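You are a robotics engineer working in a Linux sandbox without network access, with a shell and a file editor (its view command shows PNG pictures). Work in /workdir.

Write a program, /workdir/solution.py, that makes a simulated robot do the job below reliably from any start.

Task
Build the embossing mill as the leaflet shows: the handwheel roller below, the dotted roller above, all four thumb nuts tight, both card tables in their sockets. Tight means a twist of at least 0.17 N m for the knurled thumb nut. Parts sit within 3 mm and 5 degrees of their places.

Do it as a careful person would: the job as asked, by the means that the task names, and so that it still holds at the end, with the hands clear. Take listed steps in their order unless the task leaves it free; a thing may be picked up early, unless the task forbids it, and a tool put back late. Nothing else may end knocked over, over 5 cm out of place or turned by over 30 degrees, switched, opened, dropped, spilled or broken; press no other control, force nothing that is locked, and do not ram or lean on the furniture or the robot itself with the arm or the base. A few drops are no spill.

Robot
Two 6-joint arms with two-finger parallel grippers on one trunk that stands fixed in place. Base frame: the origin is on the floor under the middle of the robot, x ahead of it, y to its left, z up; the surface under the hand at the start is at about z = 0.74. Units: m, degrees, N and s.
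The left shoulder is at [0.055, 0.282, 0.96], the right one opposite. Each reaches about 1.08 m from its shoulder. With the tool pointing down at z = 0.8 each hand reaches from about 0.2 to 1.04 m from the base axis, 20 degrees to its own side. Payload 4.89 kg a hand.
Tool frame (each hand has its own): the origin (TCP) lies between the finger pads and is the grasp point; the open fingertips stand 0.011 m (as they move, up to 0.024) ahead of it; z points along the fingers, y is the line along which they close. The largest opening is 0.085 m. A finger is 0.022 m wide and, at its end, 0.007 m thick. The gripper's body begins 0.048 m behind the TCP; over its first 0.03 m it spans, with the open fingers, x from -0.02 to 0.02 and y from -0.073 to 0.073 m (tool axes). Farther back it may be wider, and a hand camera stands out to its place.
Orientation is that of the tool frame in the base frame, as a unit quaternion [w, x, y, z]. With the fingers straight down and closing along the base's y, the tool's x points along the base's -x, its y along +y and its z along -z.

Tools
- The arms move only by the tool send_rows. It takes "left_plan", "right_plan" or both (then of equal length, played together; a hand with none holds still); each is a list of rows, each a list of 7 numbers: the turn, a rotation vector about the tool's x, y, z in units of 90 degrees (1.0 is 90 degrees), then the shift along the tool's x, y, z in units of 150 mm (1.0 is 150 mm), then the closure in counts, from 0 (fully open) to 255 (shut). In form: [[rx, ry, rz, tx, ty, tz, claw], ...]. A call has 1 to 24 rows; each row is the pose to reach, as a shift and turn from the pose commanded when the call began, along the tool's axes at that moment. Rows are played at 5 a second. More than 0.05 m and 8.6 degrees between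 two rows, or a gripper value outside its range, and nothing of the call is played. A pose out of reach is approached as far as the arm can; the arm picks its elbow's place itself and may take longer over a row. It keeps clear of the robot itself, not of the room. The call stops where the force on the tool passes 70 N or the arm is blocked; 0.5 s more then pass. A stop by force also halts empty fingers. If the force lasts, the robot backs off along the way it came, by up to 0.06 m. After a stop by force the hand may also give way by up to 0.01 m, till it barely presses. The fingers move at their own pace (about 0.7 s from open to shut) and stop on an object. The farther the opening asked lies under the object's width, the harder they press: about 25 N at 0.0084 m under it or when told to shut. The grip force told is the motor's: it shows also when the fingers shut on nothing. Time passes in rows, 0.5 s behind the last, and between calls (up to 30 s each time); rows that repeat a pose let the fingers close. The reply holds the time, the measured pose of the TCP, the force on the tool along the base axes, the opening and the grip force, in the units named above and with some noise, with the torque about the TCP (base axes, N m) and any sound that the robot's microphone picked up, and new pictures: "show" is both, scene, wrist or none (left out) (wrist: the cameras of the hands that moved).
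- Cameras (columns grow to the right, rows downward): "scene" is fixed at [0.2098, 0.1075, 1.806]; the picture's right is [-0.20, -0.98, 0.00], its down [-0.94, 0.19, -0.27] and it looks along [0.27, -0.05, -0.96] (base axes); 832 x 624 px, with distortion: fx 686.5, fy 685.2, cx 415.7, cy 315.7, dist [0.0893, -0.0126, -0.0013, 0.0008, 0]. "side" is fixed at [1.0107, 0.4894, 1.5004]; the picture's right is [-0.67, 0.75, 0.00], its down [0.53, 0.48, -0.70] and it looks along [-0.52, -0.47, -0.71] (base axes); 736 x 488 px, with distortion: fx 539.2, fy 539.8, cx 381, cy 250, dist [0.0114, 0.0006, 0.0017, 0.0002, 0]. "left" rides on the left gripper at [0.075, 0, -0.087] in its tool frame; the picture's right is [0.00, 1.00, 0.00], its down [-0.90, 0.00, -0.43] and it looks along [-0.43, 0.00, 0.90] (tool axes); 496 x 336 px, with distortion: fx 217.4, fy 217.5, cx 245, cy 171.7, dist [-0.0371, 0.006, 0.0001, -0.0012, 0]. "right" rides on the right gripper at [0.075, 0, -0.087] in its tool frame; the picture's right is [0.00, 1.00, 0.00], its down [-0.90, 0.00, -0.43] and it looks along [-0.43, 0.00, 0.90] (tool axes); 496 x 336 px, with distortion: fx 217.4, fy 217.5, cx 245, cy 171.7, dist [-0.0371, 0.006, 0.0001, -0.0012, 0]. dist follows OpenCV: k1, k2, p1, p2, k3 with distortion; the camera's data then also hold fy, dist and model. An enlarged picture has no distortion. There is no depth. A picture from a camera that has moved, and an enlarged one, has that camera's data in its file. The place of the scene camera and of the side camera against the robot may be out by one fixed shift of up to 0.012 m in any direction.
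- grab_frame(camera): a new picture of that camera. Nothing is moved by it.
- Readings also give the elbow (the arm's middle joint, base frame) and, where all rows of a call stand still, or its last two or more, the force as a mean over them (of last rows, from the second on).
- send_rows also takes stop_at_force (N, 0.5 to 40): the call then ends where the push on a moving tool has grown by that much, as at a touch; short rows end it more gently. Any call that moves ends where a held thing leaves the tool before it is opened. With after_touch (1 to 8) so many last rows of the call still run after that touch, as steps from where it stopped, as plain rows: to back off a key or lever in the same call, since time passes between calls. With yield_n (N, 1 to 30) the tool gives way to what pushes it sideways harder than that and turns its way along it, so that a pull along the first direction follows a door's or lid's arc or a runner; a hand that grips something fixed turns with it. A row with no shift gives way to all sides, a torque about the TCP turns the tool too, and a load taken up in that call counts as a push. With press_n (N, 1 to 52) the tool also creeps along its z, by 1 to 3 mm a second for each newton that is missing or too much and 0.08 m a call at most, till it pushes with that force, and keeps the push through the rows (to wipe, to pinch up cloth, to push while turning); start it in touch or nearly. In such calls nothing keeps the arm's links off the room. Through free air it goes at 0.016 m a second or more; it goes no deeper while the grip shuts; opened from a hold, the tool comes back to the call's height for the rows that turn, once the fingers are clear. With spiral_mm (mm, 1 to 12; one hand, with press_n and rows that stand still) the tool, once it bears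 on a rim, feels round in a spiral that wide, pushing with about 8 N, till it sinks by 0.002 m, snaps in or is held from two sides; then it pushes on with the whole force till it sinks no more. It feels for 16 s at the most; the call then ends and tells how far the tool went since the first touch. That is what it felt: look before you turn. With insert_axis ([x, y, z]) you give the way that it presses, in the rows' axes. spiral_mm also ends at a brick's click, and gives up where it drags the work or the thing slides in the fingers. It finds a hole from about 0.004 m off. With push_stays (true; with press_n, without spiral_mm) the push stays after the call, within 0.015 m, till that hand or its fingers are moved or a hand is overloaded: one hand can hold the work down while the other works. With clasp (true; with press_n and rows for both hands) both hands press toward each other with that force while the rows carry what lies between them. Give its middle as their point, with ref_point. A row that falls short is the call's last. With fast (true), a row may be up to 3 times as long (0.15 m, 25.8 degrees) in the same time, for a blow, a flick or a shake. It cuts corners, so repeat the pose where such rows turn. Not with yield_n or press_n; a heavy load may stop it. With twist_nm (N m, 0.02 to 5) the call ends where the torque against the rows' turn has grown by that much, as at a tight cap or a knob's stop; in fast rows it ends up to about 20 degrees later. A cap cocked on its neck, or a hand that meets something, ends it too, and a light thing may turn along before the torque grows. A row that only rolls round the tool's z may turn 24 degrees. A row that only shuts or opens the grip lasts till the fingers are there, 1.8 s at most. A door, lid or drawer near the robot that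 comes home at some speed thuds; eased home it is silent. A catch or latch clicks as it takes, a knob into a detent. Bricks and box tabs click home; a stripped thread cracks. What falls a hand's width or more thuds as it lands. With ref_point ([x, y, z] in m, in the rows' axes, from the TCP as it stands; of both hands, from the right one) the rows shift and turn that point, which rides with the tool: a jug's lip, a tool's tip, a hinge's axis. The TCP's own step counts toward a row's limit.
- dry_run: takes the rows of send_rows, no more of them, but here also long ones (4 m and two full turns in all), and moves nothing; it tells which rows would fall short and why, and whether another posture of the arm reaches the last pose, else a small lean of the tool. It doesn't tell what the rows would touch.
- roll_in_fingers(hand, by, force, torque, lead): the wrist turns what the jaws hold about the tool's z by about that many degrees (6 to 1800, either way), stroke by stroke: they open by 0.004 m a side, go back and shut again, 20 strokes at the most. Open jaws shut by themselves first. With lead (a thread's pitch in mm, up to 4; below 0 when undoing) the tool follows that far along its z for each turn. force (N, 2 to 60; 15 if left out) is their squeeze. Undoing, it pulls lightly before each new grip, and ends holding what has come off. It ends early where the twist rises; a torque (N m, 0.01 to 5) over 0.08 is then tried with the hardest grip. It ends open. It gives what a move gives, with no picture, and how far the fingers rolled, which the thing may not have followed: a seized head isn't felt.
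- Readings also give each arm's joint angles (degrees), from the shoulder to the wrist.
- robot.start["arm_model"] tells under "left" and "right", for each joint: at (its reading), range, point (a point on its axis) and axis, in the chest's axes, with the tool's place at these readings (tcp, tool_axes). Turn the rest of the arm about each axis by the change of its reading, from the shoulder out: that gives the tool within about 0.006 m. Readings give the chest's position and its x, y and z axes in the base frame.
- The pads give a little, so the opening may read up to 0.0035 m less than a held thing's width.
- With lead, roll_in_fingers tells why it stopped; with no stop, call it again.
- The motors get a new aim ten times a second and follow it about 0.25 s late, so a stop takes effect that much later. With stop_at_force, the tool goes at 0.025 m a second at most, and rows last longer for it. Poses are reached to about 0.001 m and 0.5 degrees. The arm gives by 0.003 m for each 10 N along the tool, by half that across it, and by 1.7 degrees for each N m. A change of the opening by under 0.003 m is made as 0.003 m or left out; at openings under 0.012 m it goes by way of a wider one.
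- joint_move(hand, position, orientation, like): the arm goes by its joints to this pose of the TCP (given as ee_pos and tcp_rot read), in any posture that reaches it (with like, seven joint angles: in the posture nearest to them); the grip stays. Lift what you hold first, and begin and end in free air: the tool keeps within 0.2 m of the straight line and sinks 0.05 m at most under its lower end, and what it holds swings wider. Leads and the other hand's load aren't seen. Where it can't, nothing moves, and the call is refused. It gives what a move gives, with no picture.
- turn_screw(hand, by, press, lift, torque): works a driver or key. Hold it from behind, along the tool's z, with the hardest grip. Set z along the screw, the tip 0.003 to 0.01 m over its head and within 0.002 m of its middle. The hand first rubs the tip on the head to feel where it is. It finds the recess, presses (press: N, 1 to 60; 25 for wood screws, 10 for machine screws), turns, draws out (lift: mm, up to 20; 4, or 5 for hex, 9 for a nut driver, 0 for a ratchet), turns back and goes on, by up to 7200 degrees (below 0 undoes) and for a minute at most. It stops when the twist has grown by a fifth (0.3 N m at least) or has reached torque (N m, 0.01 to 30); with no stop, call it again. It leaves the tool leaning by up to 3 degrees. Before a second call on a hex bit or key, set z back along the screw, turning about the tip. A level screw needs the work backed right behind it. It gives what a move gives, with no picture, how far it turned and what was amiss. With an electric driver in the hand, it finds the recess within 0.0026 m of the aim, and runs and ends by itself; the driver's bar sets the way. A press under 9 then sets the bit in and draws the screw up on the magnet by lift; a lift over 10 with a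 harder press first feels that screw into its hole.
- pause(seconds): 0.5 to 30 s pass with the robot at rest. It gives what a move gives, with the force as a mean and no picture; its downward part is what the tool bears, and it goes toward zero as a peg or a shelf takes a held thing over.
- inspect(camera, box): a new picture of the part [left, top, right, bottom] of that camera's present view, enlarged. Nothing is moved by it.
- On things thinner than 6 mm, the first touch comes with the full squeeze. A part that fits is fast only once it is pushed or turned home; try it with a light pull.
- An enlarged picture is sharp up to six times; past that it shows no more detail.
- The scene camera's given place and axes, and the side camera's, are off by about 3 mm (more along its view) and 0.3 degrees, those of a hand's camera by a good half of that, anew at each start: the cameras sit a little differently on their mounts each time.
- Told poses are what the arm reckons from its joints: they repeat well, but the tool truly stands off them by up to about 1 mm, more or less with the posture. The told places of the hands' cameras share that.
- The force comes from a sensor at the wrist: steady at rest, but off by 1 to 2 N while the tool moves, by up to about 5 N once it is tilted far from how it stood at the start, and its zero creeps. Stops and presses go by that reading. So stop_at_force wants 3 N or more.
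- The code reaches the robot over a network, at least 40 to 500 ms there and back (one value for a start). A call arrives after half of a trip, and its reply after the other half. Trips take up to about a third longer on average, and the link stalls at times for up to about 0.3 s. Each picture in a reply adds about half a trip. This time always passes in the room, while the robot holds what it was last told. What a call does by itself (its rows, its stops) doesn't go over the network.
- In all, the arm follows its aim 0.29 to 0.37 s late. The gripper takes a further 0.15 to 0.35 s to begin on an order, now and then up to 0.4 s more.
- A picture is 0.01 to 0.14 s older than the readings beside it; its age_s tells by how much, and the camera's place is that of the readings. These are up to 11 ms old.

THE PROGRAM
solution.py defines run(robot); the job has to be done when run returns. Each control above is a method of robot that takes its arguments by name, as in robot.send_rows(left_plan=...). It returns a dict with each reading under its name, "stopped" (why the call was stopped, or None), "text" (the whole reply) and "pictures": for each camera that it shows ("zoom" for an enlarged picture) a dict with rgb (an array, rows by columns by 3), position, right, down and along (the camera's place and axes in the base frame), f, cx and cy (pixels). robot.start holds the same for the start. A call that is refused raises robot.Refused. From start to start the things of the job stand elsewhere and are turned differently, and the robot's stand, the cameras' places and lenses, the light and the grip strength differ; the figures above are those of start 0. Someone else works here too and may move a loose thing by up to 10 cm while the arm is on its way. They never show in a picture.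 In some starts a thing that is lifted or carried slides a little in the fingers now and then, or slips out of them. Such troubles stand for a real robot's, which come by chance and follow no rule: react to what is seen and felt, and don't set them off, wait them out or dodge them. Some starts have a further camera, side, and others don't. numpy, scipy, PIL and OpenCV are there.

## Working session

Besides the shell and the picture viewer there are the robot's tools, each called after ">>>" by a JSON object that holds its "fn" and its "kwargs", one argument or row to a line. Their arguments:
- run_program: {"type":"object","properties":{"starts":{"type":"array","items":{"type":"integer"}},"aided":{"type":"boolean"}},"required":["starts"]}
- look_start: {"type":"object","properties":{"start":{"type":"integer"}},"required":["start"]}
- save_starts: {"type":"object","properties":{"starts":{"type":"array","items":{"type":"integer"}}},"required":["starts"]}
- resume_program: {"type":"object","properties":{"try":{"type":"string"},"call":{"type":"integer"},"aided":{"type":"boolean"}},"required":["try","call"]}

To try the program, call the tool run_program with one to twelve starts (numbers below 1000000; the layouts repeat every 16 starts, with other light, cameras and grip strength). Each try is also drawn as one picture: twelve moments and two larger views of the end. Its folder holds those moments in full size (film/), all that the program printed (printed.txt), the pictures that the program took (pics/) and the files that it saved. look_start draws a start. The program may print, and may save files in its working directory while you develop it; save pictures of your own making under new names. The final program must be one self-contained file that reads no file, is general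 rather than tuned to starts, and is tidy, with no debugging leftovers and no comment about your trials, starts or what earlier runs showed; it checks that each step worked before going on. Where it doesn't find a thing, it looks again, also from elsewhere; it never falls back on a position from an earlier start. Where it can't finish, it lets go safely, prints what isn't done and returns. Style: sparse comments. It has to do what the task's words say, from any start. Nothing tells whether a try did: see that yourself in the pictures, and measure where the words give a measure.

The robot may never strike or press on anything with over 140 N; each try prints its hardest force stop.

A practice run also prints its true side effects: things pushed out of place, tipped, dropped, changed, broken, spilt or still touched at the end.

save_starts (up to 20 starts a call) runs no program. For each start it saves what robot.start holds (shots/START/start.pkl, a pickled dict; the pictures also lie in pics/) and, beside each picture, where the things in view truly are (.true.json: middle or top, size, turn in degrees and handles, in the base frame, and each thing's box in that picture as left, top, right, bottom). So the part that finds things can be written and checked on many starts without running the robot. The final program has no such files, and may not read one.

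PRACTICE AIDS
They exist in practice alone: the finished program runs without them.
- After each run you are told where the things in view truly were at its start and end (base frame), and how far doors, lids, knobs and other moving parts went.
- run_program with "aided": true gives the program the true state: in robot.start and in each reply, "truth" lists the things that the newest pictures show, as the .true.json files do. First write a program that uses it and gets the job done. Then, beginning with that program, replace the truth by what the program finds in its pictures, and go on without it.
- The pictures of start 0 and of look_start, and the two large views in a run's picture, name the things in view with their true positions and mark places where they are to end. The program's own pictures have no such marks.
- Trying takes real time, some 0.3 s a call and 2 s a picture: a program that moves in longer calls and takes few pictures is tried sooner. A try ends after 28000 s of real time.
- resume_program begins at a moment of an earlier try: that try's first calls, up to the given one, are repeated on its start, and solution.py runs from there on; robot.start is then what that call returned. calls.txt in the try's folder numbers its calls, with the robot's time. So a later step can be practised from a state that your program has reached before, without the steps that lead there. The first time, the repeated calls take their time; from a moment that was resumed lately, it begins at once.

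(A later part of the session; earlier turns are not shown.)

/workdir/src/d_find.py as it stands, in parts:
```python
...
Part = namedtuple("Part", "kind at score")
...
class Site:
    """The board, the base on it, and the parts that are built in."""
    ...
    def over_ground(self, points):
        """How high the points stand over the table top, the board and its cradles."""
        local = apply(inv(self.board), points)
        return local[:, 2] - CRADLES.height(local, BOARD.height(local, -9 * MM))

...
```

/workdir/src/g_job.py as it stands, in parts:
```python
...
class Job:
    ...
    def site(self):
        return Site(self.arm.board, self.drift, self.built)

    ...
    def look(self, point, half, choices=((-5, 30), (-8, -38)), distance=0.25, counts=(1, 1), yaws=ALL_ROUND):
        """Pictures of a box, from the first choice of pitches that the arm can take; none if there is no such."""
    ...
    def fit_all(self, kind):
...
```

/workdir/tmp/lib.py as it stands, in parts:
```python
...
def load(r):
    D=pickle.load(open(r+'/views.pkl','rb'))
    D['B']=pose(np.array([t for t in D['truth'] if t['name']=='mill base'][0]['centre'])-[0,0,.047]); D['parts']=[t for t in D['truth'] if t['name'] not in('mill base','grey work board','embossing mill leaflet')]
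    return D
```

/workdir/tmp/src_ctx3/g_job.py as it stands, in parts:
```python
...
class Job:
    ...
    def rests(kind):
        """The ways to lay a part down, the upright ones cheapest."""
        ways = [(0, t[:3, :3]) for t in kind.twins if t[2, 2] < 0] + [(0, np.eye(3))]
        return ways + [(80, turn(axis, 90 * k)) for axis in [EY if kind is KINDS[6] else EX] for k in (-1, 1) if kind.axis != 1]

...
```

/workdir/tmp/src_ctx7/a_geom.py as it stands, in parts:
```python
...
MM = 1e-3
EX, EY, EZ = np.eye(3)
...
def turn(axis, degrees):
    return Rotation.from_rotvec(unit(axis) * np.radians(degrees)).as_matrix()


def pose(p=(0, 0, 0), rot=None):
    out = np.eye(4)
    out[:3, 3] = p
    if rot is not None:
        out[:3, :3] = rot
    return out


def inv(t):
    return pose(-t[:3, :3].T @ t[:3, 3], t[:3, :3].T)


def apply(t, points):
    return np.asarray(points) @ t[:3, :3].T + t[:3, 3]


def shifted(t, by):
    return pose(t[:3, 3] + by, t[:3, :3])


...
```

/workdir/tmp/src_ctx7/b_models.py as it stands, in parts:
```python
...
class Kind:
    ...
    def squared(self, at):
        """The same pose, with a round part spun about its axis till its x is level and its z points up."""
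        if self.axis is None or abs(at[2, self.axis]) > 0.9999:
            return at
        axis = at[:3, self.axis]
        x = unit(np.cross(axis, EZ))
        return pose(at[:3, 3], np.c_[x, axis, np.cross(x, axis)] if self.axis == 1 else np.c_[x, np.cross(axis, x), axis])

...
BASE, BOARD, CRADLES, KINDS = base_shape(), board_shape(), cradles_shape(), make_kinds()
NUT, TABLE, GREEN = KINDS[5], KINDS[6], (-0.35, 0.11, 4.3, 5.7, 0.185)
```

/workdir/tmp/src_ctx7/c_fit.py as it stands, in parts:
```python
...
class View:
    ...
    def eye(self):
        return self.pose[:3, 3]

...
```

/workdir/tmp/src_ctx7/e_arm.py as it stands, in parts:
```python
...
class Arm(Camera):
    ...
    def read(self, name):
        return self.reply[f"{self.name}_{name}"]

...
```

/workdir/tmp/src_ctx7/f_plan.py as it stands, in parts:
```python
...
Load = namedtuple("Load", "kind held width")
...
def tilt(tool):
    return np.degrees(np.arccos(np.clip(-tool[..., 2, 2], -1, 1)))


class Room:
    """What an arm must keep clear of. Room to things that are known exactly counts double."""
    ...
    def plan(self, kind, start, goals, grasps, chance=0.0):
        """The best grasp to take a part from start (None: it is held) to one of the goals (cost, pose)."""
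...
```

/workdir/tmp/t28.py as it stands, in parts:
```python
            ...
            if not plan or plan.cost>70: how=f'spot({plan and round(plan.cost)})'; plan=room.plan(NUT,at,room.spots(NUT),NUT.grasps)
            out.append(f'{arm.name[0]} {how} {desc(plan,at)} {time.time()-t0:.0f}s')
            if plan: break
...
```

>>> {"fn": "run_program", "kwargs": {
  "starts": [225,227,229,231,233,235,236,239]
}}

```text
start 225: the program ran to its end; ended at 1115 s after 596 calls; force stops 0; side effects: none; picture: runs/020_start225/film.png
truly, at the start (base frame, m): lower bearing block middle [0.284, 0.044, 0.759], turned 83.0 degrees; lower bearing block middle [0.452, -0.215, 0.759], turned -90.0 degrees; spacer block middle [0.452, 0.185, 0.762], turned -90.0 degrees; spacer block middle [0.446, -0.083, 0.762], turned -74.0 degrees; bearing cap middle [0.521, 0.241, 0.757], turned 124.0 degrees; bearing cap middle [0.484, -0.175, 0.757], turned 80.0 degrees; handwheel roller middle [0.337, -0.091, 0.775], turned -90.0 degrees; dotted roller middle [0.337, 0.155, 0.775], turned -90.0 degrees; card table middle [0.557, 0.383, 0.772], turned -11.0 degrees; card table middle [0.527, -0.296, 0.772], turned 36.0 degrees; knurled thumb nut middle [0.381, 0.203, 0.755], turned -108.0 degrees; knurled thumb nut middle [0.369, 0.352, 0.755], turned -37.0 degrees; knurled thumb nut middle [0.393, -0.256, 0.755], turned 88.0 degrees; knurled thumb nut middle [0.325, -0.249, 0.755], turned 9.0 degrees; embossing mill leaflet middle [0.729, 0.014, 0.873], turned -85.0 degrees; mill base middle [0.482, 0.04, 0.796], turned -90.0 degrees
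truly, at the end (base frame, m): lower bearing block middle [0.483, 0.11, 0.776], turned 89.0 degrees; lower bearing block middle [0.481, -0.03, 0.776], turned -91.0 degrees; spacer block middle [0.482, 0.11, 0.8], turned -91.0 degrees; spacer block middle [0.482, -0.03, 0.8], turned -91.0 degrees; bearing cap middle [0.482, 0.109, 0.821], turned 90.0 degrees; bearing cap middle [0.482, -0.03, 0.821], turned -90.0 degrees; handwheel roller middle [0.482, 0.022, 0.786], turned -91.0 degrees; dotted roller middle [0.482, 0.041, 0.812], turned -90.0 degrees; card table middle [0.524, 0.04, 0.79], turned -90.0 degrees; card table middle [0.44, 0.04, 0.79], turned 90.0 degrees; knurled thumb nut middle [0.454, 0.11, 0.835], turned -141.0 degrees; knurled thumb nut middle [0.51, 0.11, 0.835], turned -57.0 degrees; knurled thumb nut middle [0.51, -0.03, 0.835], turned 75.0 degrees; knurled thumb nut middle [0.454, -0.03, 0.835], turned 3.0 degrees
all parts are fitted and the nuts are tight
clock 1114.7 calls 596

start 227: the program ran to its end; ended at 1047 s after 590 calls; force stops 0; side effects: none; picture: runs/020_start227/film.png
truly, at the start (base frame, m): lower bearing block middle [0.605, 0.331, 0.759], turned -13.0 degrees; lower bearing block middle [0.679, -0.209, 0.759], turned 77.0 degrees; spacer block middle [0.516, 0.014, 0.762], turned -56.0 degrees; spacer block middle [0.776, -0.286, 0.762], turned 15.0 degrees; bearing cap middle [0.672, 0.213, 0.757], turned -65.0 degrees; bearing cap middle [0.747, -0.12, 0.757], turned 124.0 degrees; handwheel roller middle [0.49, -0.15, 0.767], turned 99.0 degrees; dotted roller middle [0.537, 0.155, 0.775], turned -90.0 degrees; card table middle [0.732, 0.354, 0.772], turned -92.0 degrees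; card table middle [0.653, -0.299, 0.772], turned 165.0 degrees; knurled thumb nut middle [0.556, 0.272, 0.755], turned -95.0 degrees; knurled thumb nut middle [0.718, 0.266, 0.755], turned -178.0 degrees; knurled thumb nut middle [0.557, -0.243, 0.755], turned 96.0 degrees; knurled thumb nut middle [0.592, -0.065, 0.755], turned -100.0 degrees; mill base middle [0.682, 0.04, 0.796], turned -90.0 degrees; grey work board middle [0.622, 0.04, 0.759], turned -90.0 degrees
truly, at the end (base frame, m): lower bearing block middle [0.682, 0.11, 0.776], turned -90.0 degrees; lower bearing block middle [0.682, -0.029, 0.776], turned 90.0 degrees; spacer block middle [0.682, 0.111, 0.8], turned 90.0 degrees; spacer block middle [0.682, -0.029, 0.8], turned 90.0 degrees; bearing cap middle [0.682, 0.11, 0.821], turned 91.0 degrees; bearing cap middle [0.682, -0.03, 0.821], turned -90.0 degrees; handwheel roller middle [0.682, 0.024, 0.786], turned -90.0 degrees; dotted roller middle [0.682, 0.04, 0.812], turned -90.0 degrees; card table middle [0.64, 0.04, 0.79], turned -90.0 degrees; card table middle [0.724, 0.04, 0.79], turned 90.0 degrees; knurled thumb nut middle [0.71, 0.11, 0.835], turned -56.0 degrees; knurled thumb nut middle [0.654, 0.11, 0.835], turned 116.0 degrees; knurled thumb nut middle [0.71, -0.03, 0.835], turned 98.0 degrees; knurled thumb nut middle [0.654, -0.03, 0.835], turned -105.0 degrees
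all parts are fitted and the nuts are tight
clock 1046.8 calls 590

start 229: the program ran to its end; ended at 1257 s after 624 calls; force stops 0; side effects: none; picture: runs/020_start229/film.png
truly, at the start (base frame, m): lower bearing block middle [0.627, 0.248, 0.759], turned 77.0 degrees; lower bearing block middle [0.481, -0.237, 0.759], turned -41.0 degrees; spacer block middle [0.552, 0.185, 0.762], turned -90.0 degrees; spacer block middle [0.637, -0.369, 0.75], turned 75.0 degrees; bearing cap middle [0.483, -0.067, 0.757], turned 179.0 degrees; bearing cap middle [0.585, -0.203, 0.757], turned -21.0 degrees; handwheel roller middle [0.437, -0.091, 0.775], turned -90.0 degrees; dotted roller middle [0.437, 0.155, 0.775], turned -90.0 degrees; card table middle [0.589, 0.386, 0.772], turned 173.0 degrees; card table middle [0.555, -0.317, 0.772], turned 88.0 degrees; knurled thumb nut middle [0.389, 0.1, 0.755], turned 11.0 degrees; knurled thumb nut middle [0.483, 0.376, 0.755], turned 162.0 degrees; knurled thumb nut middle [0.673, -0.205, 0.755], turned 90.0 degrees; knurled thumb nut middle [0.385, -0.013, 0.755], turned -26.0 degrees; mill base middle [0.582, 0.04, 0.796], turned -90.0 degrees; embossing mill leaflet middle [0.837, 0.123, 0.873], turned -82.0 degrees
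truly, at the end (base frame, m): lower bearing block middle [0.582, 0.112, 0.776], turned 90.0 degrees; lower bearing block middle [0.582, -0.029, 0.776], turned -90.0 degrees; spacer block middle [0.582, 0.112, 0.8], turned -90.0 degrees; spacer block middle [0.582, -0.029, 0.8], turned -90.0 degrees; bearing cap middle [0.582, -0.029, 0.821], turned -89.0 degrees; bearing cap middle [0.581, 0.111, 0.821], turned -90.0 degrees; handwheel roller middle [0.582, 0.024, 0.786], turned -90.0 degrees; dotted roller middle [0.582, 0.042, 0.812], turned -90.0 degrees; card table middle [0.54, 0.041, 0.79], turned 91.0 degrees; card table middle [0.624, 0.042, 0.79], turned 90.0 degrees; knurled thumb nut middle [0.554, 0.111, 0.835], turned 0.0 degrees; knurled thumb nut middle [0.61, 0.111, 0.835], turned 147.0 degrees; knurled thumb nut middle [0.61, -0.029, 0.835], turned 112.0 degrees; knurled thumb nut middle [0.554, -0.029, 0.835], turned -75.0 degrees
all parts are fitted and the nuts are tight
clock 1257.3 calls 624

start 231: the program ran to its end; ended at 1103 s after 623 calls; force stops 0; side effects: none; picture: runs/020_start231/film.png
truly, at the start (base frame, m): lower bearing block middle [0.552, 0.183, 0.759], turned -99.0 degrees; lower bearing block middle [0.698, -0.227, 0.757], turned 78.0 degrees; spacer block middle [0.358, 0.103, 0.762], turned -118.0 degrees; spacer block middle [0.659, -0.295, 0.762], turned -109.0 degrees; bearing cap middle [0.355, 0.197, 0.756], turned 123.0 degrees; bearing cap middle [0.519, -0.126, 0.757], turned -90.0 degrees; handwheel roller middle [0.437, -0.091, 0.775], turned -90.0 degrees; dotted roller middle [0.437, 0.155, 0.775], turned -90.0 degrees; card table middle [0.574, 0.356, 0.772], turned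 -45.0 degrees; card table middle [0.537, -0.318, 0.772], turned 131.0 degrees; knurled thumb nut middle [0.439, 0.293, 0.755], turned -23.0 degrees; knurled thumb nut middle [0.686, 0.409, 0.755], turned 126.0 degrees; knurled thumb nut middle [0.623, -0.085, 0.755], turned 2.0 degrees; knurled thumb nut middle [0.482, 0.094, 0.755], turned 92.0 degrees; mill base middle [0.582, 0.04, 0.796], turned -90.0 degrees; grey work board middle [0.522, 0.04, 0.759], turned -90.0 degrees
truly, at the end (base frame, m): lower bearing block middle [0.581, 0.11, 0.776], turned -90.0 degrees; lower bearing block middle [0.581, -0.03, 0.776], turned 90.0 degrees; spacer block middle [0.581, 0.11, 0.8], turned -90.0 degrees; spacer block middle [0.581, -0.031, 0.8], turned 90.0 degrees; bearing cap middle [0.581, 0.109, 0.821], turned 90.0 degrees; bearing cap middle [0.581, -0.031, 0.821], turned 90.0 degrees; handwheel roller middle [0.581, 0.023, 0.786], turned -90.0 degrees; dotted roller middle [0.581, 0.039, 0.812], turned -90.0 degrees; card table middle [0.54, 0.039, 0.79], turned -90.0 degrees; card table middle [0.624, 0.039, 0.79], turned 90.0 degrees; knurled thumb nut middle [0.61, -0.031, 0.835], turned -32.0 degrees; knurled thumb nut middle [0.61, 0.109, 0.835], turned 113.0 degrees; knurled thumb nut middle [0.554, -0.031, 0.835], turned 23.0 degrees; knurled thumb nut middle [0.554, 0.109, 0.835], turned 75.0 degrees
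the fingers missed the thumb nut; trying again
all parts are fitted and the nuts are tight
clock 1103.1 calls 623

start 233: the program ran to its end; ended at 1092 s after 597 calls; force stops 0; side effects: none; picture: runs/020_start233/film.png
truly, at the start (base frame, m): lower bearing block middle [0.387, 0.298, 0.759], turned 26.0 degrees; lower bearing block middle [0.528, -0.256, 0.759], turned 85.0 degrees; spacer block middle [0.236, 0.146, 0.753], turned -4.0 degrees; spacer block middle [0.452, -0.227, 0.762], turned -13.0 degrees; bearing cap middle [0.516, 0.163, 0.757], turned 17.0 degrees; bearing cap middle [0.27, -0.226, 0.757], turned 162.0 degrees; handwheel roller middle [0.337, -0.141, 0.775], turned -90.0 degrees; dotted roller middle [0.337, 0.105, 0.775], turned -90.0 degrees; card table middle [0.58, 0.346, 0.772], turned 93.0 degrees; card table middle [0.565, -0.354, 0.772], turned 126.0 degrees; knurled thumb nut middle [0.6, 0.252, 0.746], turned 178.0 degrees; knurled thumb nut middle [0.48, 0.256, 0.755], turned -26.0 degrees; knurled thumb nut middle [0.372, -0.343, 0.755], turned -32.0 degrees; knurled thumb nut middle [0.57, -0.049, 0.755], turned 0.0 degrees; mill base middle [0.482, -0.01, 0.796], turned -90.0 degrees; embossing mill leaflet middle [0.748, -0.027, 0.873], turned -83.0 degrees
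truly, at the end (base frame, m): lower bearing block middle [0.482, 0.06, 0.776], turned 90.0 degrees; lower bearing block middle [0.482, -0.081, 0.776], turned 90.0 degrees; spacer block middle [0.482, 0.06, 0.8], turned -90.0 degrees; spacer block middle [0.482, -0.08, 0.8], turned -90.0 degrees; bearing cap middle [0.482, 0.06, 0.821], turned -91.0 degrees; bearing cap middle [0.482, -0.08, 0.821], turned 90.0 degrees; handwheel roller middle [0.482, -0.026, 0.786], turned -90.0 degrees; dotted roller middle [0.482, -0.011, 0.812], turned -90.0 degrees; card table middle [0.524, -0.01, 0.79], turned 90.0 degrees; card table middle [0.44, -0.01, 0.79], turned 90.0 degrees; knurled thumb nut middle [0.454, 0.06, 0.835], turned 177.0 degrees; knurled thumb nut middle [0.51, 0.06, 0.835], turned -33.0 degrees; knurled thumb nut middle [0.51, -0.08, 0.835], turned -49.0 degrees; knurled thumb nut middle [0.454, -0.08, 0.835], turned -14.0 degrees
all parts are fitted and the nuts are tight
clock 1091.8 calls 597

start 235: the program ran to its end; ended at 1258 s after 619 calls; force stops 0; side effects: none; picture: runs/020_start235/film.png
truly, at the start (base frame, m): lower bearing block middle [0.452, 0.295, 0.759], turned -90.0 degrees; lower bearing block middle [0.456, -0.324, 0.759], turned -174.0 degrees; spacer block middle [0.554, 0.244, 0.762], turned -135.0 degrees; spacer block middle [0.489, -0.179, 0.762], turned -41.0 degrees; bearing cap middle [0.376, 0.343, 0.757], turned -15.0 degrees; bearing cap middle [0.36, -0.239, 0.757], turned 93.0 degrees; handwheel roller middle [0.337, -0.091, 0.775], turned -90.0 degrees; dotted roller middle [0.337, 0.155, 0.775], turned -90.0 degrees; card table middle [0.512, 0.412, 0.772], turned 116.0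 degrees; card table middle [0.604, -0.294, 0.769], turned 147.0 degrees; knurled thumb nut middle [0.469, 0.25, 0.755], turned 39.0 degrees; knurled thumb nut middle [0.281, 0.118, 0.755], turned -129.0 degrees; knurled thumb nut middle [0.325, 0.043, 0.755], turned -2.0 degrees; knurled thumb nut middle [0.265, -0.069, 0.755], turned 176.0 degrees; embossing mill leaflet middle [0.728, 0.112, 0.873], turned -87.0 degrees; mill base middle [0.482, 0.04, 0.796], turned -90.0 degrees
truly, at the end (base frame, m): lower bearing block middle [0.482, 0.11, 0.776], turned -90.0 degrees; lower bearing block middle [0.482, -0.03, 0.776], turned -90.0 degrees; spacer block middle [0.482, 0.11, 0.8], turned 90.0 degrees; spacer block middle [0.482, -0.03, 0.8], turned -90.0 degrees; bearing cap middle [0.482, 0.11, 0.821], turned -90.0 degrees; bearing cap middle [0.483, -0.03, 0.821], turned 89.0 degrees; handwheel roller middle [0.482, 0.024, 0.786], turned -90.0 degrees; dotted roller middle [0.482, 0.04, 0.812], turned -90.0 degrees; card table middle [0.524, 0.04, 0.79], turned 90.0 degrees; card table middle [0.44, 0.04, 0.79], turned 89.0 degrees; knurled thumb nut middle [0.454, 0.11, 0.835], turned 32.0 degrees; knurled thumb nut middle [0.51, 0.11, 0.835], turned -126.0 degrees; knurled thumb nut middle [0.51, -0.03, 0.835], turned -1.0 degrees; knurled thumb nut middle [0.454, -0.03, 0.835], turned 161.0 degrees
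all parts are fitted and the nuts are tight
clock 1257.9 calls 619

start 236: the program ran to its end; ended at 1192 s after 648 calls; force stops 0; side effects: none; picture: runs/020_start236/film.png
truly, at the start (base frame, m): lower bearing block middle [0.571, 0.205, 0.759], turned -179.0 degrees; lower bearing block middle [0.46, -0.18, 0.759], turned 173.0 degrees; spacer block middle [0.275, -0.017, 0.75], turned 9.0 degrees; spacer block middle [0.515, -0.188, 0.762], turned 26.0 degrees; bearing cap middle [0.502, 0.24, 0.757], turned -90.0 degrees; bearing cap middle [0.436, -0.284, 0.757], turned 104.0 degrees; handwheel roller middle [0.33, 0.199, 0.767], turned 90.0 degrees; dotted roller middle [0.387, 0.155, 0.775], turned -90.0 degrees; card table middle [0.6, 0.353, 0.772], turned -117.0 degrees; card table middle [0.328, -0.154, 0.772], turned -44.0 degrees; knurled thumb nut middle [0.446, 0.336, 0.755], turned -37.0 degrees; knurled thumb nut middle [0.43, 0.23, 0.755], turned 150.0 degrees; knurled thumb nut middle [0.387, -0.041, 0.755], turned 91.0 degrees; knurled thumb nut middle [0.632, -0.234, 0.755], turned -96.0 degrees; embossing mill leaflet middle [0.772, 0.106, 0.873], turned -87.0 degrees; mill base middle [0.532, 0.04, 0.796], turned -90.0 degrees
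truly, at the end (base frame, m): lower bearing block middle [0.532, 0.11, 0.776], turned -90.0 degrees; lower bearing block middle [0.532, -0.029, 0.776], turned 90.0 degrees; spacer block middle [0.532, 0.11, 0.8], turned -90.0 degrees; spacer block middle [0.532, -0.03, 0.8], turned -90.0 degrees; bearing cap middle [0.532, 0.111, 0.821], turned -90.0 degrees; bearing cap middle [0.532, -0.029, 0.821], turned 90.0 degrees; handwheel roller middle [0.532, 0.024, 0.786], turned -90.0 degrees; dotted roller middle [0.532, 0.04, 0.812], turned -90.0 degrees; card table middle [0.49, 0.041, 0.79], turned -90.0 degrees; card table middle [0.575, 0.04, 0.79], turned -90.0 degrees; knurled thumb nut middle [0.504, 0.11, 0.835], turned -37.0 degrees; knurled thumb nut middle [0.56, 0.11, 0.835], turned 148.0 degrees; knurled thumb nut middle [0.504, -0.03, 0.835], turned 143.0 degrees; knurled thumb nut middle [0.56, -0.03, 0.835], turned -110.0 degrees
the lower block has moved; trying again
all parts are fitted and the nuts are tight
clock 1192.3 calls 648

start 239: the program ran to its end; ended at 1081 s after 598 calls; force stops 0; side effects: none; picture: runs/020_start239/film.png
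truly, at the start (base frame, m): lower bearing block middle [0.523, 0.242, 0.759], turned 69.0 degrees; lower bearing block middle [0.676, -0.339, 0.759], turned 0.0 degrees; spacer block middle [0.428, 0.272, 0.762], turned 90.0 degrees; spacer block middle [0.552, -0.105, 0.762], turned -90.0 degrees; bearing cap middle [0.374, 0.139, 0.757], turned 26.0 degrees; bearing cap middle [0.468, -0.28, 0.757], turned 119.0 degrees; handwheel roller middle [0.437, -0.091, 0.775], turned -90.0 degrees; dotted roller middle [0.437, 0.155, 0.775], turned -90.0 degrees; card table middle [0.624, 0.416, 0.772], turned 125.0 degrees; card table middle [0.557, -0.282, 0.772], turned -79.0 degrees; knurled thumb nut middle [0.602, 0.237, 0.755], turned -144.0 degrees; knurled thumb nut middle [0.619, 0.302, 0.755], turned 12.0 degrees; knurled thumb nut middle [0.505, -0.193, 0.755], turned 58.0 degrees; knurled thumb nut middle [0.422, -0.219, 0.755], turned -177.0 degrees; mill base middle [0.582, 0.04, 0.796], turned -90.0 degrees; grey work board middle [0.522, 0.04, 0.759], turned -90.0 degrees
truly, at the end (base frame, m): lower bearing block middle [0.582, 0.11, 0.776], turned 90.0 degrees; lower bearing block middle [0.582, -0.03, 0.776], turned 90.0 degrees; spacer block middle [0.582, 0.11, 0.8], turned 90.0 degrees; spacer block middle [0.582, -0.03, 0.8], turned -90.0 degrees; bearing cap middle [0.583, 0.11, 0.821], turned 90.0 degrees; bearing cap middle [0.582, -0.031, 0.821], turned -90.0 degrees; handwheel roller middle [0.582, 0.025, 0.786], turned -90.0 degrees; dotted roller middle [0.582, 0.039, 0.812], turned -90.0 degrees; card table middle [0.624, 0.04, 0.79], turned 90.0 degrees; card table middle [0.54, 0.04, 0.79], turned -89.0 degrees; knurled thumb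 nut middle [0.554, 0.11, 0.835], turned -150.0 degrees; knurled thumb nut middle [0.61, 0.11, 0.835], turned -21.0 degrees; knurled thumb nut middle [0.554, -0.03, 0.835], turned 71.0 degrees; knurled thumb nut middle [0.61, -0.03, 0.835], turned 171.0 degrees
all parts are fitted and the nuts are tight
clock 1081.1 calls 598
```

```bash
cd /workdir; for r in runs/020_start*; do echo $r $(grep -c TROUBLE $r/log.txt) lowerFalse $(grep -c "= lower False" $r/log.txt) seenFalse $(grep -c "= seen_in_place False" $r/log.txt) press $(grep -c press_n $r/log.txt) setdown $(grep -c "= set_down_free True" $r/log.txt) refused $(grep -c REFUSED $r/log.txt) looks2 $(grep -c "fit settled" $r/log.txt); done; grep -h -B12 -A3 "TROUBLE pick" runs/020_start231/log.txt | cut -c1-220
```

```text
runs/020_start225 0 lowerFalse 0 seenFalse 0 press 12 setdown 0 refused 0 looks2 56
runs/020_start227 0 lowerFalse 0 seenFalse 0 press 6 setdown 0 refused 0 looks2 56
runs/020_start229 0 lowerFalse 0 seenFalse 0 press 10 setdown 1 refused 0 looks2 64
runs/020_start231 2 lowerFalse 0 seenFalse 0 press 9 setdown 0 refused 0 looks2 72
runs/020_start233 0 lowerFalse 0 seenFalse 0 press 10 setdown 0 refused 0 looks2 60
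runs/020_start235 0 lowerFalse 0 seenFalse 0 press 7 setdown 0 refused 0 looks2 56
runs/020_start236 2 lowerFalse 0 seenFalse 0 press 7 setdown 0 refused 0 looks2 60
runs/020_start239 0 lowerFalse 0 seenFalse 0 press 11 setdown 0 refused 0 looks2 60
 399    701    - send l 11  [-75.  252.2 151.6] z[-17.    0.1 -54.7] h89.9 w85.2 g0 [-0.1  0.3 -1. ] 
 401    703    - send l 6  [-170.   252.7  164.9] z[ 17.8   0.1 -54.5] h90.0 w85.2 g0 [ 1.1 -0.3  0.1] 
 402    703      identified <thumb nut [-143.6  252.8    8. ] z[ 0.1 -0.1 57.3] h90.0 s0.53>
 402    703   = examine <thumb nut [-143.6  252.8    8. ] z[ 0.1 -0.1 57.3] h90.0 s0.53> cpu 2.0
 402    703   plan thumb nut [-143.6  252.8    8. ] z[ 0.1 -0.1 57.3] h90.0 . . 0.0000
 403    703   = plan <cost 0 w22/38 at[-0.   0.  20.9] tilt0 goal [-28.6  69.6  92.5] z[-0.   0.  57.3] h90.1> cpu 0.2
 403    703   pick <thumb nut [-143.6  252.8    8. ] z[ 0.1 -0.1 57.3] h90.0 s0.53> <cost 0 w22/38 at[-0.   0.  20.9] tilt0 goal [-28.6  69.6  92.5] z[-0.   0.  57.3] h90.1>
 404    707    - send l 4  [-143.9  252.1  118.3] z[  0.1   0.1 -57.3] h90.0 w85.2 g0 [ 0.2  0.5 -0.7] 
 405    709    - send l 3  [-143.6  253.    74.1] z[ -0.2   0.1 -57.3] h90.0 w38.1 g0 [ 0.4 -0.1 -0.5] 
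 406    709      fit pick s0.71 d[ 0.5 -0.3 -0.8] a0.0
 407    712    - send l 11 {'stop_at_force': 6} [-142.8  253.1   28.2] z[ -0.2   0.1 -57.3] h90.0 w38.1 g0 [ 1.1  0.4 -1.6] 
 408    713    - send l 1  [-142.8  253.1   28.2] z[ -0.2   0.1 -57.3] h90.0 w12.0 g0 [ 0.8  0.4 -1.5] 
 408    713    TROUBLE pick the fingers missed the thumb nut
 408    713   TROUBLE fit_one the fingers missed the thumb nut
 408    713  clear_hand
 408    713  search thumb nut 1
```

View /workdir/runs/020_start229/film.png

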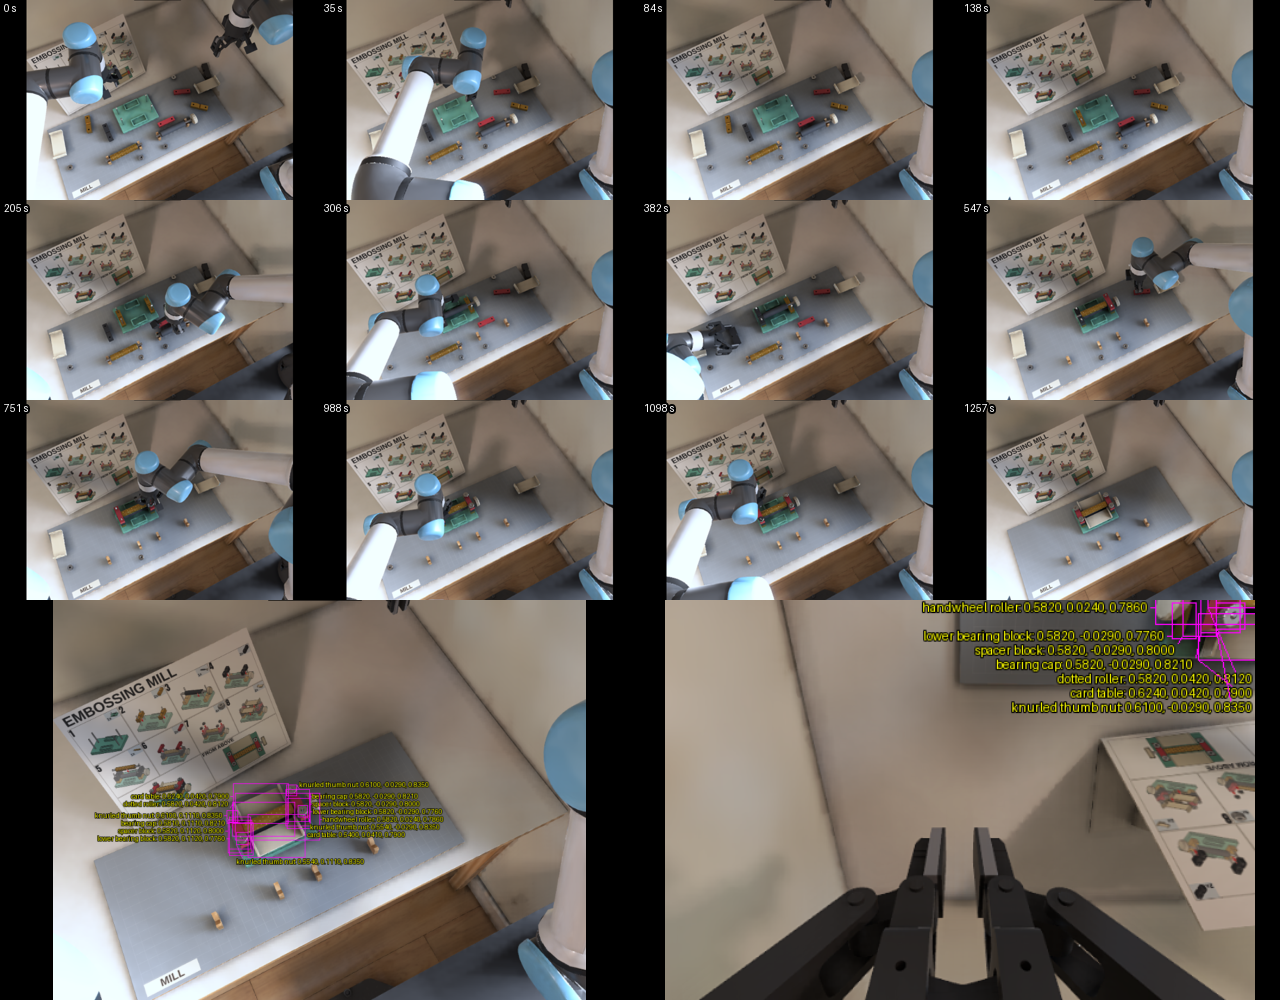

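```bash
cd /workdir && cat src/[a-g]_*.py | awk '{ if (length($0)>120) n++; if (length($0)>130) m++ } END {print n, m, NR}'; awk 'length($0)>120 {print FILENAME":"FNR": "length($0)}' src/*.py | head -80 | tr '\n' ' '; python3 -m pyflakes --version 2>&1 | head -1; python3 -m pycodestyle --version 2>&1 | head -1; ls tmp | tr '\n' ' '; sed -n 1,60p tmp/t12.py
```

```text
24 3 1644
src/b_models.py:84: 127 src/b_models.py:146: 122 src/b_models.py:179: 121 src/b_models.py:182: 127 src/b_models.py:191: 125 src/b_models.py:192: 126 src/c_fit.py:125: 125 src/c_fit.py:157: 125 src/d_find.py:29: 122 src/d_find.py:35: 138 src/d_find.py:46: 122 src/d_find.py:48: 126 src/d_find.py:66: 123 src/d_find.py:259: 138 src/d_find.py:263: 122 src/d_find.py:265: 135 src/d_find.py:282: 129 src/e_arm.py:37: 126 src/e_arm.py:95: 127 src/e_arm.py:106: 123 src/e_arm.py:118: 124 src/g_job.py:181: 127 src/g_job.py:380: 124 src/g_job.py:413: 127 
python3.13: No module named pyflakes
python3.13: No module named pycodestyle
a.jpg b.jpg bad25_look12_0.jpg bad32_look13_0.jpg bad42_look11_0.jpg bad42_look13_0.jpg bad45_look13_0.jpg bad46_look10_0.jpg bad46_look11_0.jpg dev.py ex3.py ex4.py ex5.py ex6.py ex7.py ex8.py ex_tight.py ex_torque.py exlib.py lib.py m0.jpg m1.jpg m2.jpg m3.jpg meas.py models0.py mont.py nut_014_160_256.pkl nut_014_160_292.pkl nut_014_160_326.pkl nut_014_160_359.pkl nut_014_160_436.pkl nut_014_164_282.pkl nut_014_164_315.pkl nut_014_164_349.pkl nut_014_164_393.pkl nut_014_165_303.pkl nut_014_165_338.pkl nut_014_165_417.pkl nut_014_165_431.pkl nut_014_165_509.pkl nut_014_165_524.pkl nut_014_165_541.pkl nut_014_165_584.pkl nut_014_165_626.pkl nut_014_165_674.pkl nut_014_165_753.pkl nut_014_172_281.pkl nut_014_172_314.pkl nut_014_172_349.pkl nut_014_172_382.pkl nut_014_173_297.pkl nut_014_173_332.pkl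 nut_014_173_366.pkl nut_014_173_426.pkl nut_014_173_443.pkl nut_014_173_477.pkl nut_014_173_519.pkl nut_014_173_536.pkl nut_014_173_553.pkl nut_014_173_595.pkl nut_014_174_373.pkl nut_014_174_407.pkl nut_014_174_440.pkl nut_014_174_473.pkl nut_014_174_479.pkl nut_014_174_499.pkl nut_014_174_577.pkl nut_014_174_610.pkl nut_014_174_635.pkl nut_014_174_694.pkl nut_014_174_726.pkl nut_014_174_758.pkl o.png o1 o1.txt o2 o2.txt o22a.txt ortho.py replay.py rl.py src_ctx3 src_ctx5 src_ctx6 src_ctx7 sv_008_start19.pkl sv_008_start25.pkl sv_009_start32.pkl sv_009_start34.pkl sv_009_start36.pkl sv_009_start37.pkl sv_009_start38.pkl sv_009_start39.pkl sv_009_start40.pkl sv_009_start42.pkl sv_009_start43.pkl sv_009_start44.pkl sv_009_start45.pkl sv_009_start46.pkl sv_010_start113.pkl sv_010_start121.pkl sv_010_start130.pkl sv_012_start129.pkl sv_012_start144.pkl sv_012_start146.pkl sv_012_start147.pkl sv_012_start149.pkl sv_012_start157.pkl t1.py t10.py t11.py t12.py t13.py t14.py t15.py t16.py t17.py t18.py t19.py t2.py t20.py t21.py t22.py t23.py t24.py t25.py t26.py t27.py t28.py t29.py t3.py t30.py t31.py t32.py t33.py t34.py t35.py t36.py t37.py t38.py t39.py t4.py t40.py t41.py t42.py t5.py t6.py t7.py t8.py t9.py top012_144.jpg top012_147.jpg top012_157.jpg top19.jpg top25.jpg top32.jpg top34.jpg top36.jpg top37.jpg top38.jpg top39.jpg top40.jpg top42.jpg top43.jpg top44.jpg top45.jpg top46.jpg vis.py exec(open('tmp/lib.py').read())
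exec(open('src/g_job.py').read())
class R: pass
for r in RUNS[int(sys.argv[1]):int(sys.argv[2])]:
    P=pickle.load(open(r+'/poses.pkl','rb')); robot=R(); robot.start=pickle.load(open('shots/%d/start.pkl'%(int(r[-2:])%16),'rb'))
    job=Job(robot); job.base=P['base']['left']
    for a in job.arms: a.base=P['base'][a.name]
    job.loose=[Part(KINDS[k],at,1) for k,at,h in P['parts']]
    print(r[-2:],int(r[-2:])%16)
    for kind in KINDS:
        for _ in range(len(kind.slots)+4):
            parts=[p for p in job.loose if p.kind is kind]
            if not parts: break
            part=parts[0]; y=apply(inv(job.base),part.at[:3,3])[1]
            done=False
            for arm in sorted(job.arms,key=lambda a:-a.side*y):
                job.arm=arm; t0=time.time()
                room,rise=job.room(part),EZ*NUT_RISE*(kind is NUT)
                slots = sorted(job.free_slots(kind), key=lambda s: -s[1, 3] * arm.side)[:2]
                goals = [(3.0 * (s[1, 3] * arm.side < 0), shifted(arm.base @ s @ t, rise)) for s in slots for t in kind.twins]
                plan=room.plan(kind,part.at,goals,kind.grasps); how='direct'
                if not(plan and plan.cost<70):
                    how='LAY(%s)'%(plan and round(plan.cost)); plan=room.plan(kind, part.at, room.spots(kind, job.rests(kind)), kind.grasps)
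                if not plan:
                    print('  ',kind.name,arm.name,'NO PLAN',how,round(time.time()-t0,1)); continue
                g=plan.grasp; a,b=part.at@g.at,plan.goal@g.at
                if how!='direct' or plan.cost>float(sys.argv[3]) or time.time()-t0>5:
                  print('  ',kind.name[:9].ljust(9),arm.name[0],how,'cost %.0f'%plan.cost,'ptilt %.0f'%between(part.at[:3,2],EZ),'tilts %.0f %.0f'%(tilt(a),tilt(b)),'w %.0f/%.0f'%(g.width*1000,plan.opening*1000),'at',(g.at[:3,3]*1000).round(),'clr %.1f %.1f'%(room.clearance(a,plan.opening)*1000,room.clearance(b,release(g.width))*1000),'roll %.0f %.0f'%(arm.posture(a)[0],arm.posture(b)[0]),'t %.1f'%(time.time()-t0))
                job.loose=[p for p in job.loose if p is not part]
                if how=='direct': job.built.append((kind,min(slots, key=lambda s: gap(arm.base @ s, plan.goal))))
                else: job.loose.insert(0,Part(kind,shifted(plan.goal,-2*MM*EZ),1))
                done=True; break
            if not done:
                job.loose=[p for p in job.loose if p is not part]; job.built.append((kind,job.free_slots(kind)[0]))
```

```bash
cd /workdir && ls shots | tr '\n' ' '; ls shots/200 shots/200/pics; python3 - <<'E'
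import json,glob
d=json.load(open(glob.glob('shots/200/pics/*scene.true.json')[0])); print(json.dumps(d)[:900])
E
```

```text
0 1 10 1000 11 12 13 14 15 16 17 18 2 200 201 202 203 204 205 206 207 208 209 210 211 212 213 214 215 216 217 218 219 29 3 4 5 54321 6 7 8 9 shots/200:
pics
start.pkl

shots/200/pics:
000_left.json
000_left.png
000_left.true.json
000_right.json
000_right.png
000_right.true.json
000_scene.json
000_scene.png
000_scene.true.json
000_side.json
000_side.png
000_side.true.json
{"time_s": 0.0, "things": [{"name": "lower bearing block", "centre": [0.332, 0.101, 0.759], "size": [0.02, 0.078, 0.02], "yaw": 1.0, "tilt": 0, "foot_top_z": [0.749, 0.769], "box": [314, 275, 355, 325]}, {"name": "lower bearing block", "centre": [0.489, -0.351, 0.75], "size": [0.02, 0.078, 0.02], "yaw": -91.0, "tilt": 0, "foot_top_z": [0.74, 0.76], "box": [569, 469, 625, 512]}, {"name": "spacer block", "centre": [0.528, 0.401, 0.762], "size": [0.02, 0.078, 0.026], "yaw": 17.0, "tilt": 0, "foot_top_z": [0.749, 0.775], "box": [311, 71, 357, 114]}, {"name": "spacer block", "centre": [0.618, -0.109, 0.762], "size": [0.02, 0.078, 0.026], "yaw": -174.0, "tilt": 0, "foot_top_z": [0.749, 0.775], "box": [541, 281, 590, 331]}, {"name": "bearing cap", "centre": [0.652, 0.357, 0.754], "size": [0.02, 0.078, 0.016], "yaw": 139.0, "tilt": 11, "foot_top_z": [0.74, 0.768], "box": [402, 57, 419, 101]}, {"
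```

```bash
cd /workdir && cat > tmp/lay.py <<'E'
import json,glob,numpy as np
def layout(n):
    th={}
    for f in sorted(glob.glob(f'shots/{n}/pics/*.true.json')):
        for t in json.load(open(f))['things']: th[(t['name'],tuple(t['centre']))]=t
    return list(th.values())
if __name__=='__main__':
    import collections
    rows=collections.defaultdict(list); bases=[]
    for n in range(16):
        L={(t['name'],tuple(np.round(t['centre'],2))):t for m in (n,) for t in layout(m)}.values(); b=[t for t in L if t['name']=='mill base'][0]['centre']
        bases.append(tuple(b[:2])+tuple((round(t['centre'][0]-b[0],2),round(t['centre'][1]-b[1],2)) for t in L if 'leaflet' in t['name']))
        for t in L: rows[t['name']].append((t['centre'][0]-b[0],t['centre'][1]-b[1],t['centre'][2],t['tilt']))
    print(bases)
    for k,v in rows.items():
        v=np.array(v); print(k[:14].ljust(14),len(v),'x',v[:,0].min().round(2),v[:,0].max().round(2),'|y|',np.abs(v[:,1]).min().round(2),np.abs(v[:,1]).max().round(2),'tilts',sorted(int(t) for t in v[:,3] if t>2))
E
python3 tmp/lay.py
```

```text
[(0.582, 0.04), (0.482, 0.04, (0.25, -0.03)), (0.582, 0.04, (0.25, -0.04)), (0.682, 0.04), (0.532, 0.04, (0.27, -0.03)), (0.582, 0.04), (0.582, 0.04), (0.582, 0.04, (0.26, 0.03)), (0.532, 0.04), (0.482, -0.01, (0.27, -0.02)), (0.482, 0.04, (0.22, -0.06)), (0.482, 0.04, (0.25, 0.07)), (0.532, 0.04, (0.24, 0.07)), (0.682, 0.04), (0.482, 0.04, (0.26, 0.02)), (0.582, 0.04)]
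lower bearing  32 x -0.23 0.12 |y| 0.0 0.39 tilts [10, 14, 15]
spacer block   32 x -0.26 0.11 |y| 0.0 0.41 tilts [11, 12, 14, 90, 90, 90, 90]
bearing cap    32 x -0.23 0.12 |y| 0.01 0.41 tilts [11, 12, 90]
handwheel roll 16 x -0.21 -0.14 |y| 0.02 0.22 tilts [4, 4, 4, 4, 4]
dotted roller  16 x -0.15 -0.14 |y| 0.12 0.12 tilts []
card table     32 x -0.2 0.12 |y| 0.19 0.42 tilts [12, 12, 14, 16, 65]
knurled thumb  64 x -0.24 0.12 |y| 0.0 0.39 tilts [22, 30, 51, 90]
mill base      16 x 0.0 0.0 |y| 0.0 0.0 tilts []
grey work boar 7 x -0.06 -0.06 |y| 0.0 0.0 tilts []
embossing mill 9 x 0.22 0.27 |y| 0.02 0.07 tilts []
```

```bash
cd /workdir && cat > tmp/t43.py <<'E'
"""planning only, on made-up layouts: t43.py FROM TO"""
import sys,pickle,time
exec(''.join(open(f).read() for f in sorted(__import__('glob').glob('src/[a-g]_*.py'))))
class R:
    class Refused(Exception): pass
    start=pickle.load(open('shots/0/start.pkl','rb'))
def made(seed):
    g=np.random.default_rng(seed); base=pose((g.choice([.432,.482,.532,.582,.632,.682,.732],p=[.04,.25,.2,.27,.08,.12,.04]),g.choice([-.06,-.01,.04,.09],p=[.04,.12,.76,.08]),.749)); site=Site(base); parts=[]
    def put(kind,rot,xs,ys):
        for _ in range(3000):
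            r=turn(EZ,g.uniform(0,360) if kind.axis!=1 else g.choice([0,180])+g.normal(0,15))@rot
            at=pose(base[:3,3]+(g.uniform(*xs),g.uniform(*ys),.05),r); sk=apply(at,kind.skin); low=sk[:,2]<sk[:,2].min()+.008
            h=site.over_ground(sk); at[2,3]-=h.min(); sk=apply(at,kind.skin)
            if at[0,3]<.23 or np.ptp(h[low]-sk[low,2])>.012: continue
            if np.ptp(h[low]-sk[low,2])>.001:
                fits=[]
                for a in range(0,360,15):
                  for t in (6,10,14,20):
                    c=pose(at[:3,3],turn(turn(EZ,a)@EX,t)@r); c[2,3]-=site.over_ground(apply(c,kind.skin)).min(); fits.append(c)
                at=min(fits+[at],key=lambda c:c[2,3]); sk=apply(at,kind.skin)
            flat=lambda s,a:cdist(sk[::2,:2],apply(a,s.skin)[::2,:2]).min()
            if abs(at[1,3]-base[1,3])<.09 and abs(at[0,3]-base[0,3])<.07: continue
            if min([flat(s,a) for s,a in site.solids]+[flat(p.kind.shape,p.at) for p in parts])>GAP:
                return parts.append(Part(kind,kind.squared(at),.6))
        raise SystemExit('no room')
    I=np.eye(3); parts.append(Part(KINDS[3],base@pose((-.145,.115,.026)),.6))
    if g.random()<.65: parts.append(Part(KINDS[1],base@pose((-.145,-.115,.026)),.6))
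    else: put(KINDS[1],I,(-.22,-.1),(-.25,.25))
    for s in (1,-1):
        put(TABLE,I if g.random()<.92 else TABLE.rests[g.integers(1,len(TABLE.rests))],(-.2,.12),(s*.18,s*.42)[::s])
        for k in (KINDS[0],KINDS[2],KINDS[4]): put(k,I if g.random()<.88 else k.rests[g.integers(1,len(k.rests))],(-.26,.12),(0,s*.42)[::s])
    for s in (1,-1,1,-1): put(NUT,I if g.random()<.93 else NUT.rests[g.integers(1,4)],(-.25,.12),(0,s*.4)[::s])
    return base,parts
GAP=.008
Arm.could=lambda self,*w:True
class Sim(Job):
    def note(self,t): self.notes.append(t)
    def travel(self,t): pass
    def park(self): pass
    def feel_load(self): pass
    def clear_hand(self): pass
    def search(self,kind,troubles): self.doubts=[]; self.note('T')
    def finish(self,kind,slot): self.built.append((kind,slot))
    def insert(self,goal): self.arm.load=None
    def examine(self,rough):
        return rough if self.look(rough.at[:3,3],(.04,.04,0)) else self.note('nolook') 
    def pick(self,part,plan):
        self.arm.load=Load(part.kind,inv(plan.grasp.at),plan.grasp.width); self.loose=[p for p in self.loose if p is not part]
    def lay_down(self,goal,above=0):
        k=self.arm.load.kind; self.note('lay:'+k.name[:5]); self.arm.load=None
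        up=goal[2,:3]; self.loose.append(Part(k,k.squared(shifted(goal,-4*MM*EZ)),1.0))
Arm.tiles=lambda self,*a:[1]
if __name__=='__main__':
  _p=print
  for seed in range(int(sys.argv[1]),int(sys.argv[2])):
    base,parts=made(seed); job=Sim(R); job.notes=[]; job.loose=list(parts); t0=time.time()
    for a in job.arms: a.board=base
    print=lambda *a:None
    try:
        for k in KINDS: job.fit_all(k)
        end='ok'
    except Trouble as e:
        end='FAIL '+str(e)+''.join(f" {(p.at[:3,3]-base[:3,3]).round(3)} up{p.at[2,:3].round(1)}" for p in job.loose if p.kind is k)
    _p(seed,base[:2,3],end,' '.join(f"{k}x{len(list(g))}".replace('x1','') if 1 else '' for k,g in itertools.groupby(job.notes))[:150],f"{time.time()-t0:.0f}s",flush=True)
E
export OMP_NUM_THREADS=1 OPENBLAS_NUM_THREADS=1; (timeout 560 python3 tmp/t43.py 0 40 > tmp/o1.txt 2>&1 &) ; timeout 560 python3 tmp/t43.py 40 80 > tmp/o2.txt 2>&1; sleep 5; cat tmp/o1.txt tmp/o2.txt | grep -v "ok  [0-9]*s" | cut -c1-230 | head -60; cat tmp/o1.txt tmp/o2.txt | wc -l
```

```text
2 [0.482 0.04 ] FAIL the lower block couldn't be fitted [-0.061 -0.329  0.01 ] up[0. 0. 1.] [-0.06  0.3   0.01] up[0. 1. 0.] lay:lowerx26 20s
12 [0.482 0.09 ] ok lay:thumbx2 57s
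14 [0.632 0.04 ] ok lay:lowerx3 lay:space lay:beari 25s
16
```

```bash
cd /workdir && cat tmp/o1.txt | cut -c1-150; echo; cat tmp/o2.txt | cut -c1-200; pgrep -fa t43
```

```text
0 [0.582 0.04 ] ok  32s
1 [0.582 0.09 ] ok  31s
2 [0.482 0.04 ] FAIL the lower block couldn't be fitted [-0.061 -0.329  0.01 ] up[0. 0. 1.] [-0.06  0.3   0.01] up[0. 1. 0.] lay:lowerx26 20s
3 [0.482 0.04 ] ok  51s
4 [0.682 0.04 ] ok  27s
5 [0.632 0.04 ] ok  25s
6 [0.582 0.04 ] ok  25s
7 [0.582 0.04 ] ok  23s
8 [0.532 0.09 ] ok  44s
9 [0.682 0.04 ] ok  26s
10 [0.682 0.04 ] ok  23s
11 [0.482 0.04 ] ok  59s
12 [0.482 0.09 ] ok lay:thumbx2 57s
13 [0.682 0.04 ] ok  27s
14 [0.632 0.04 ] ok lay:lowerx3 lay:space lay:beari 25s
15 [0.582 0.04 ] ok  30s
```

```bash
cd /workdir && cat > tmp/t44.py <<'E'
exec(open('tmp/t43.py').read().rsplit('if __name__',1)[0])
np.set_printoptions(precision=2,suppress=True,linewidth=200)
seed=int(sys.argv[1]); t0=time.time()
base,parts=made(seed); job=Sim(R); job.notes=[]; job.loose=list(parts); print('made',round(time.time()-t0),base[:2,3],flush=True)
for a in job.arms: a.board=base
_plan=Room.plan; N=[0]
def plan(self,kind,start,goals,grasps,chance=0):
    t0=time.time(); p=_plan(self,kind,start,goals,grasps,chance); N[0]+=1
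    s=f"{kind.name[:7]} {self.arm.name[0]} {((start[:3,3]-base[:3,3])*1000).round()} up{start[2,:3]} n{len(goals)} -> "
    print(s+(f"cost {p.cost:.0f} w{p.grasp.width*1000:.0f} tilts {tilt(start@p.grasp.at):.0f},{tilt(p.goal@p.grasp.at):.0f} goal {((p.goal[:3,3]-base[:3,3])*1000).round()} up{p.goal[2,:3]}" if p else 'None'),f"{time.time()-t0:.1f}s",flush=True)
    if N[0]>=int(sys.argv[2]): raise SystemExit
    return p
Room.plan=plan
for k in KINDS: job.fit_all(k)
E
export OMP_NUM_THREADS=1 OPENBLAS_NUM_THREADS=1; (timeout 100 python3 tmp/t44.py 2 8 > tmp/o1.txt 2>&1 &) ; timeout 100 python3 tmp/t44.py 40 8 2>&1 | head -20; cat tmp/o1.txt
```

```text
made 1 [0.58 0.04]
lower b l [-240.  202.    7.] up[ 0.13 -0.12  0.98] n4 -> cost 4 w20 tilts 10,0 goal [ 0. 70. 28.] up[0. 0. 1.] 4.4s
lower b r [  92. -174.   10.] up[0. 0. 1.] n2 -> cost 1 w20 tilts 0,0 goal [  0. -70.  28.] up[0. 0. 1.] 6.3s
handwhe r [-182. -144.   23.] up[0. 0. 1.] n1 -> cost 5 w26 tilts 0,0 goal [ 0.  0. 38.] up[0. 0. 1.] 1.2s
spacer  r [-213. -361.   13.] up[0. 0. 1.] n8 -> cost 2 w78 tilts 0,0 goal [  0. -70.  51.] up[0. 0. 1.] 0.9s
spacer  l [-221.  412.    4.] up[0. 0. 1.] n4 -> cost 3 w78 tilts 8,8 goal [ 0. 70. 51.] up[0. 0. 1.] 0.7s
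dotted  l [-145.  115.   26.] up[0. 0. 1.] n2 -> cost 4 w26 tilts 0,0 goal [ 0.  0. 64.] up[0. 0. 1.] 0.5s
bearing l [-98. 392.   6.] up[0.14 0.1  0.98] n4 -> cost 6 w78 tilts 10,0 goal [ 0. 70. 72.] up[0. 0. 1.] 2.2s
bearing l [ 98. -23.  10.] up[0. 1. 0.] n2 -> None 0.1s
made 0 [0.48 0.04]
lower b l [-183.  371.   10.] up[ 0.  0. -1.] n4 -> None 0.0s
lower b l [-183.  371.   10.] up[ 0.  0. -1.] n240 -> cost 119 w78 tilts 45,45 goal [-160. -260.   14.] up[0. 1. 0.] 3.1s
lower b r [-160. -260.   10.] up[0. 1. 0.] n4 -> None 0.1s
lower b r [-160. -260.   10.] up[0. 1. 0.] n240 -> cost 82 w78 tilts 0,0 goal [-60. 300.  14.] up[0. 1. 0.] 0.3s
lower b l [-60. 300.  10.] up[0. 1. 0.] n4 -> None 0.1s
lower b l [-60. 300.  10.] up[0. 1. 0.] n224 -> cost 82 w78 tilts 0,0 goal [-160. -260.   14.] up[0. 1. 0.] 0.3s
lower b r [-160. -260.   10.] up[0. 1. 0.] n4 -> None 0.1s
lower b r [-160. -260.   10.] up[0. 1. 0.] n240 -> cost 82 w78 tilts 0,0 goal [-60. 300.  14.] up[0. 1. 0.] 0.3s
```

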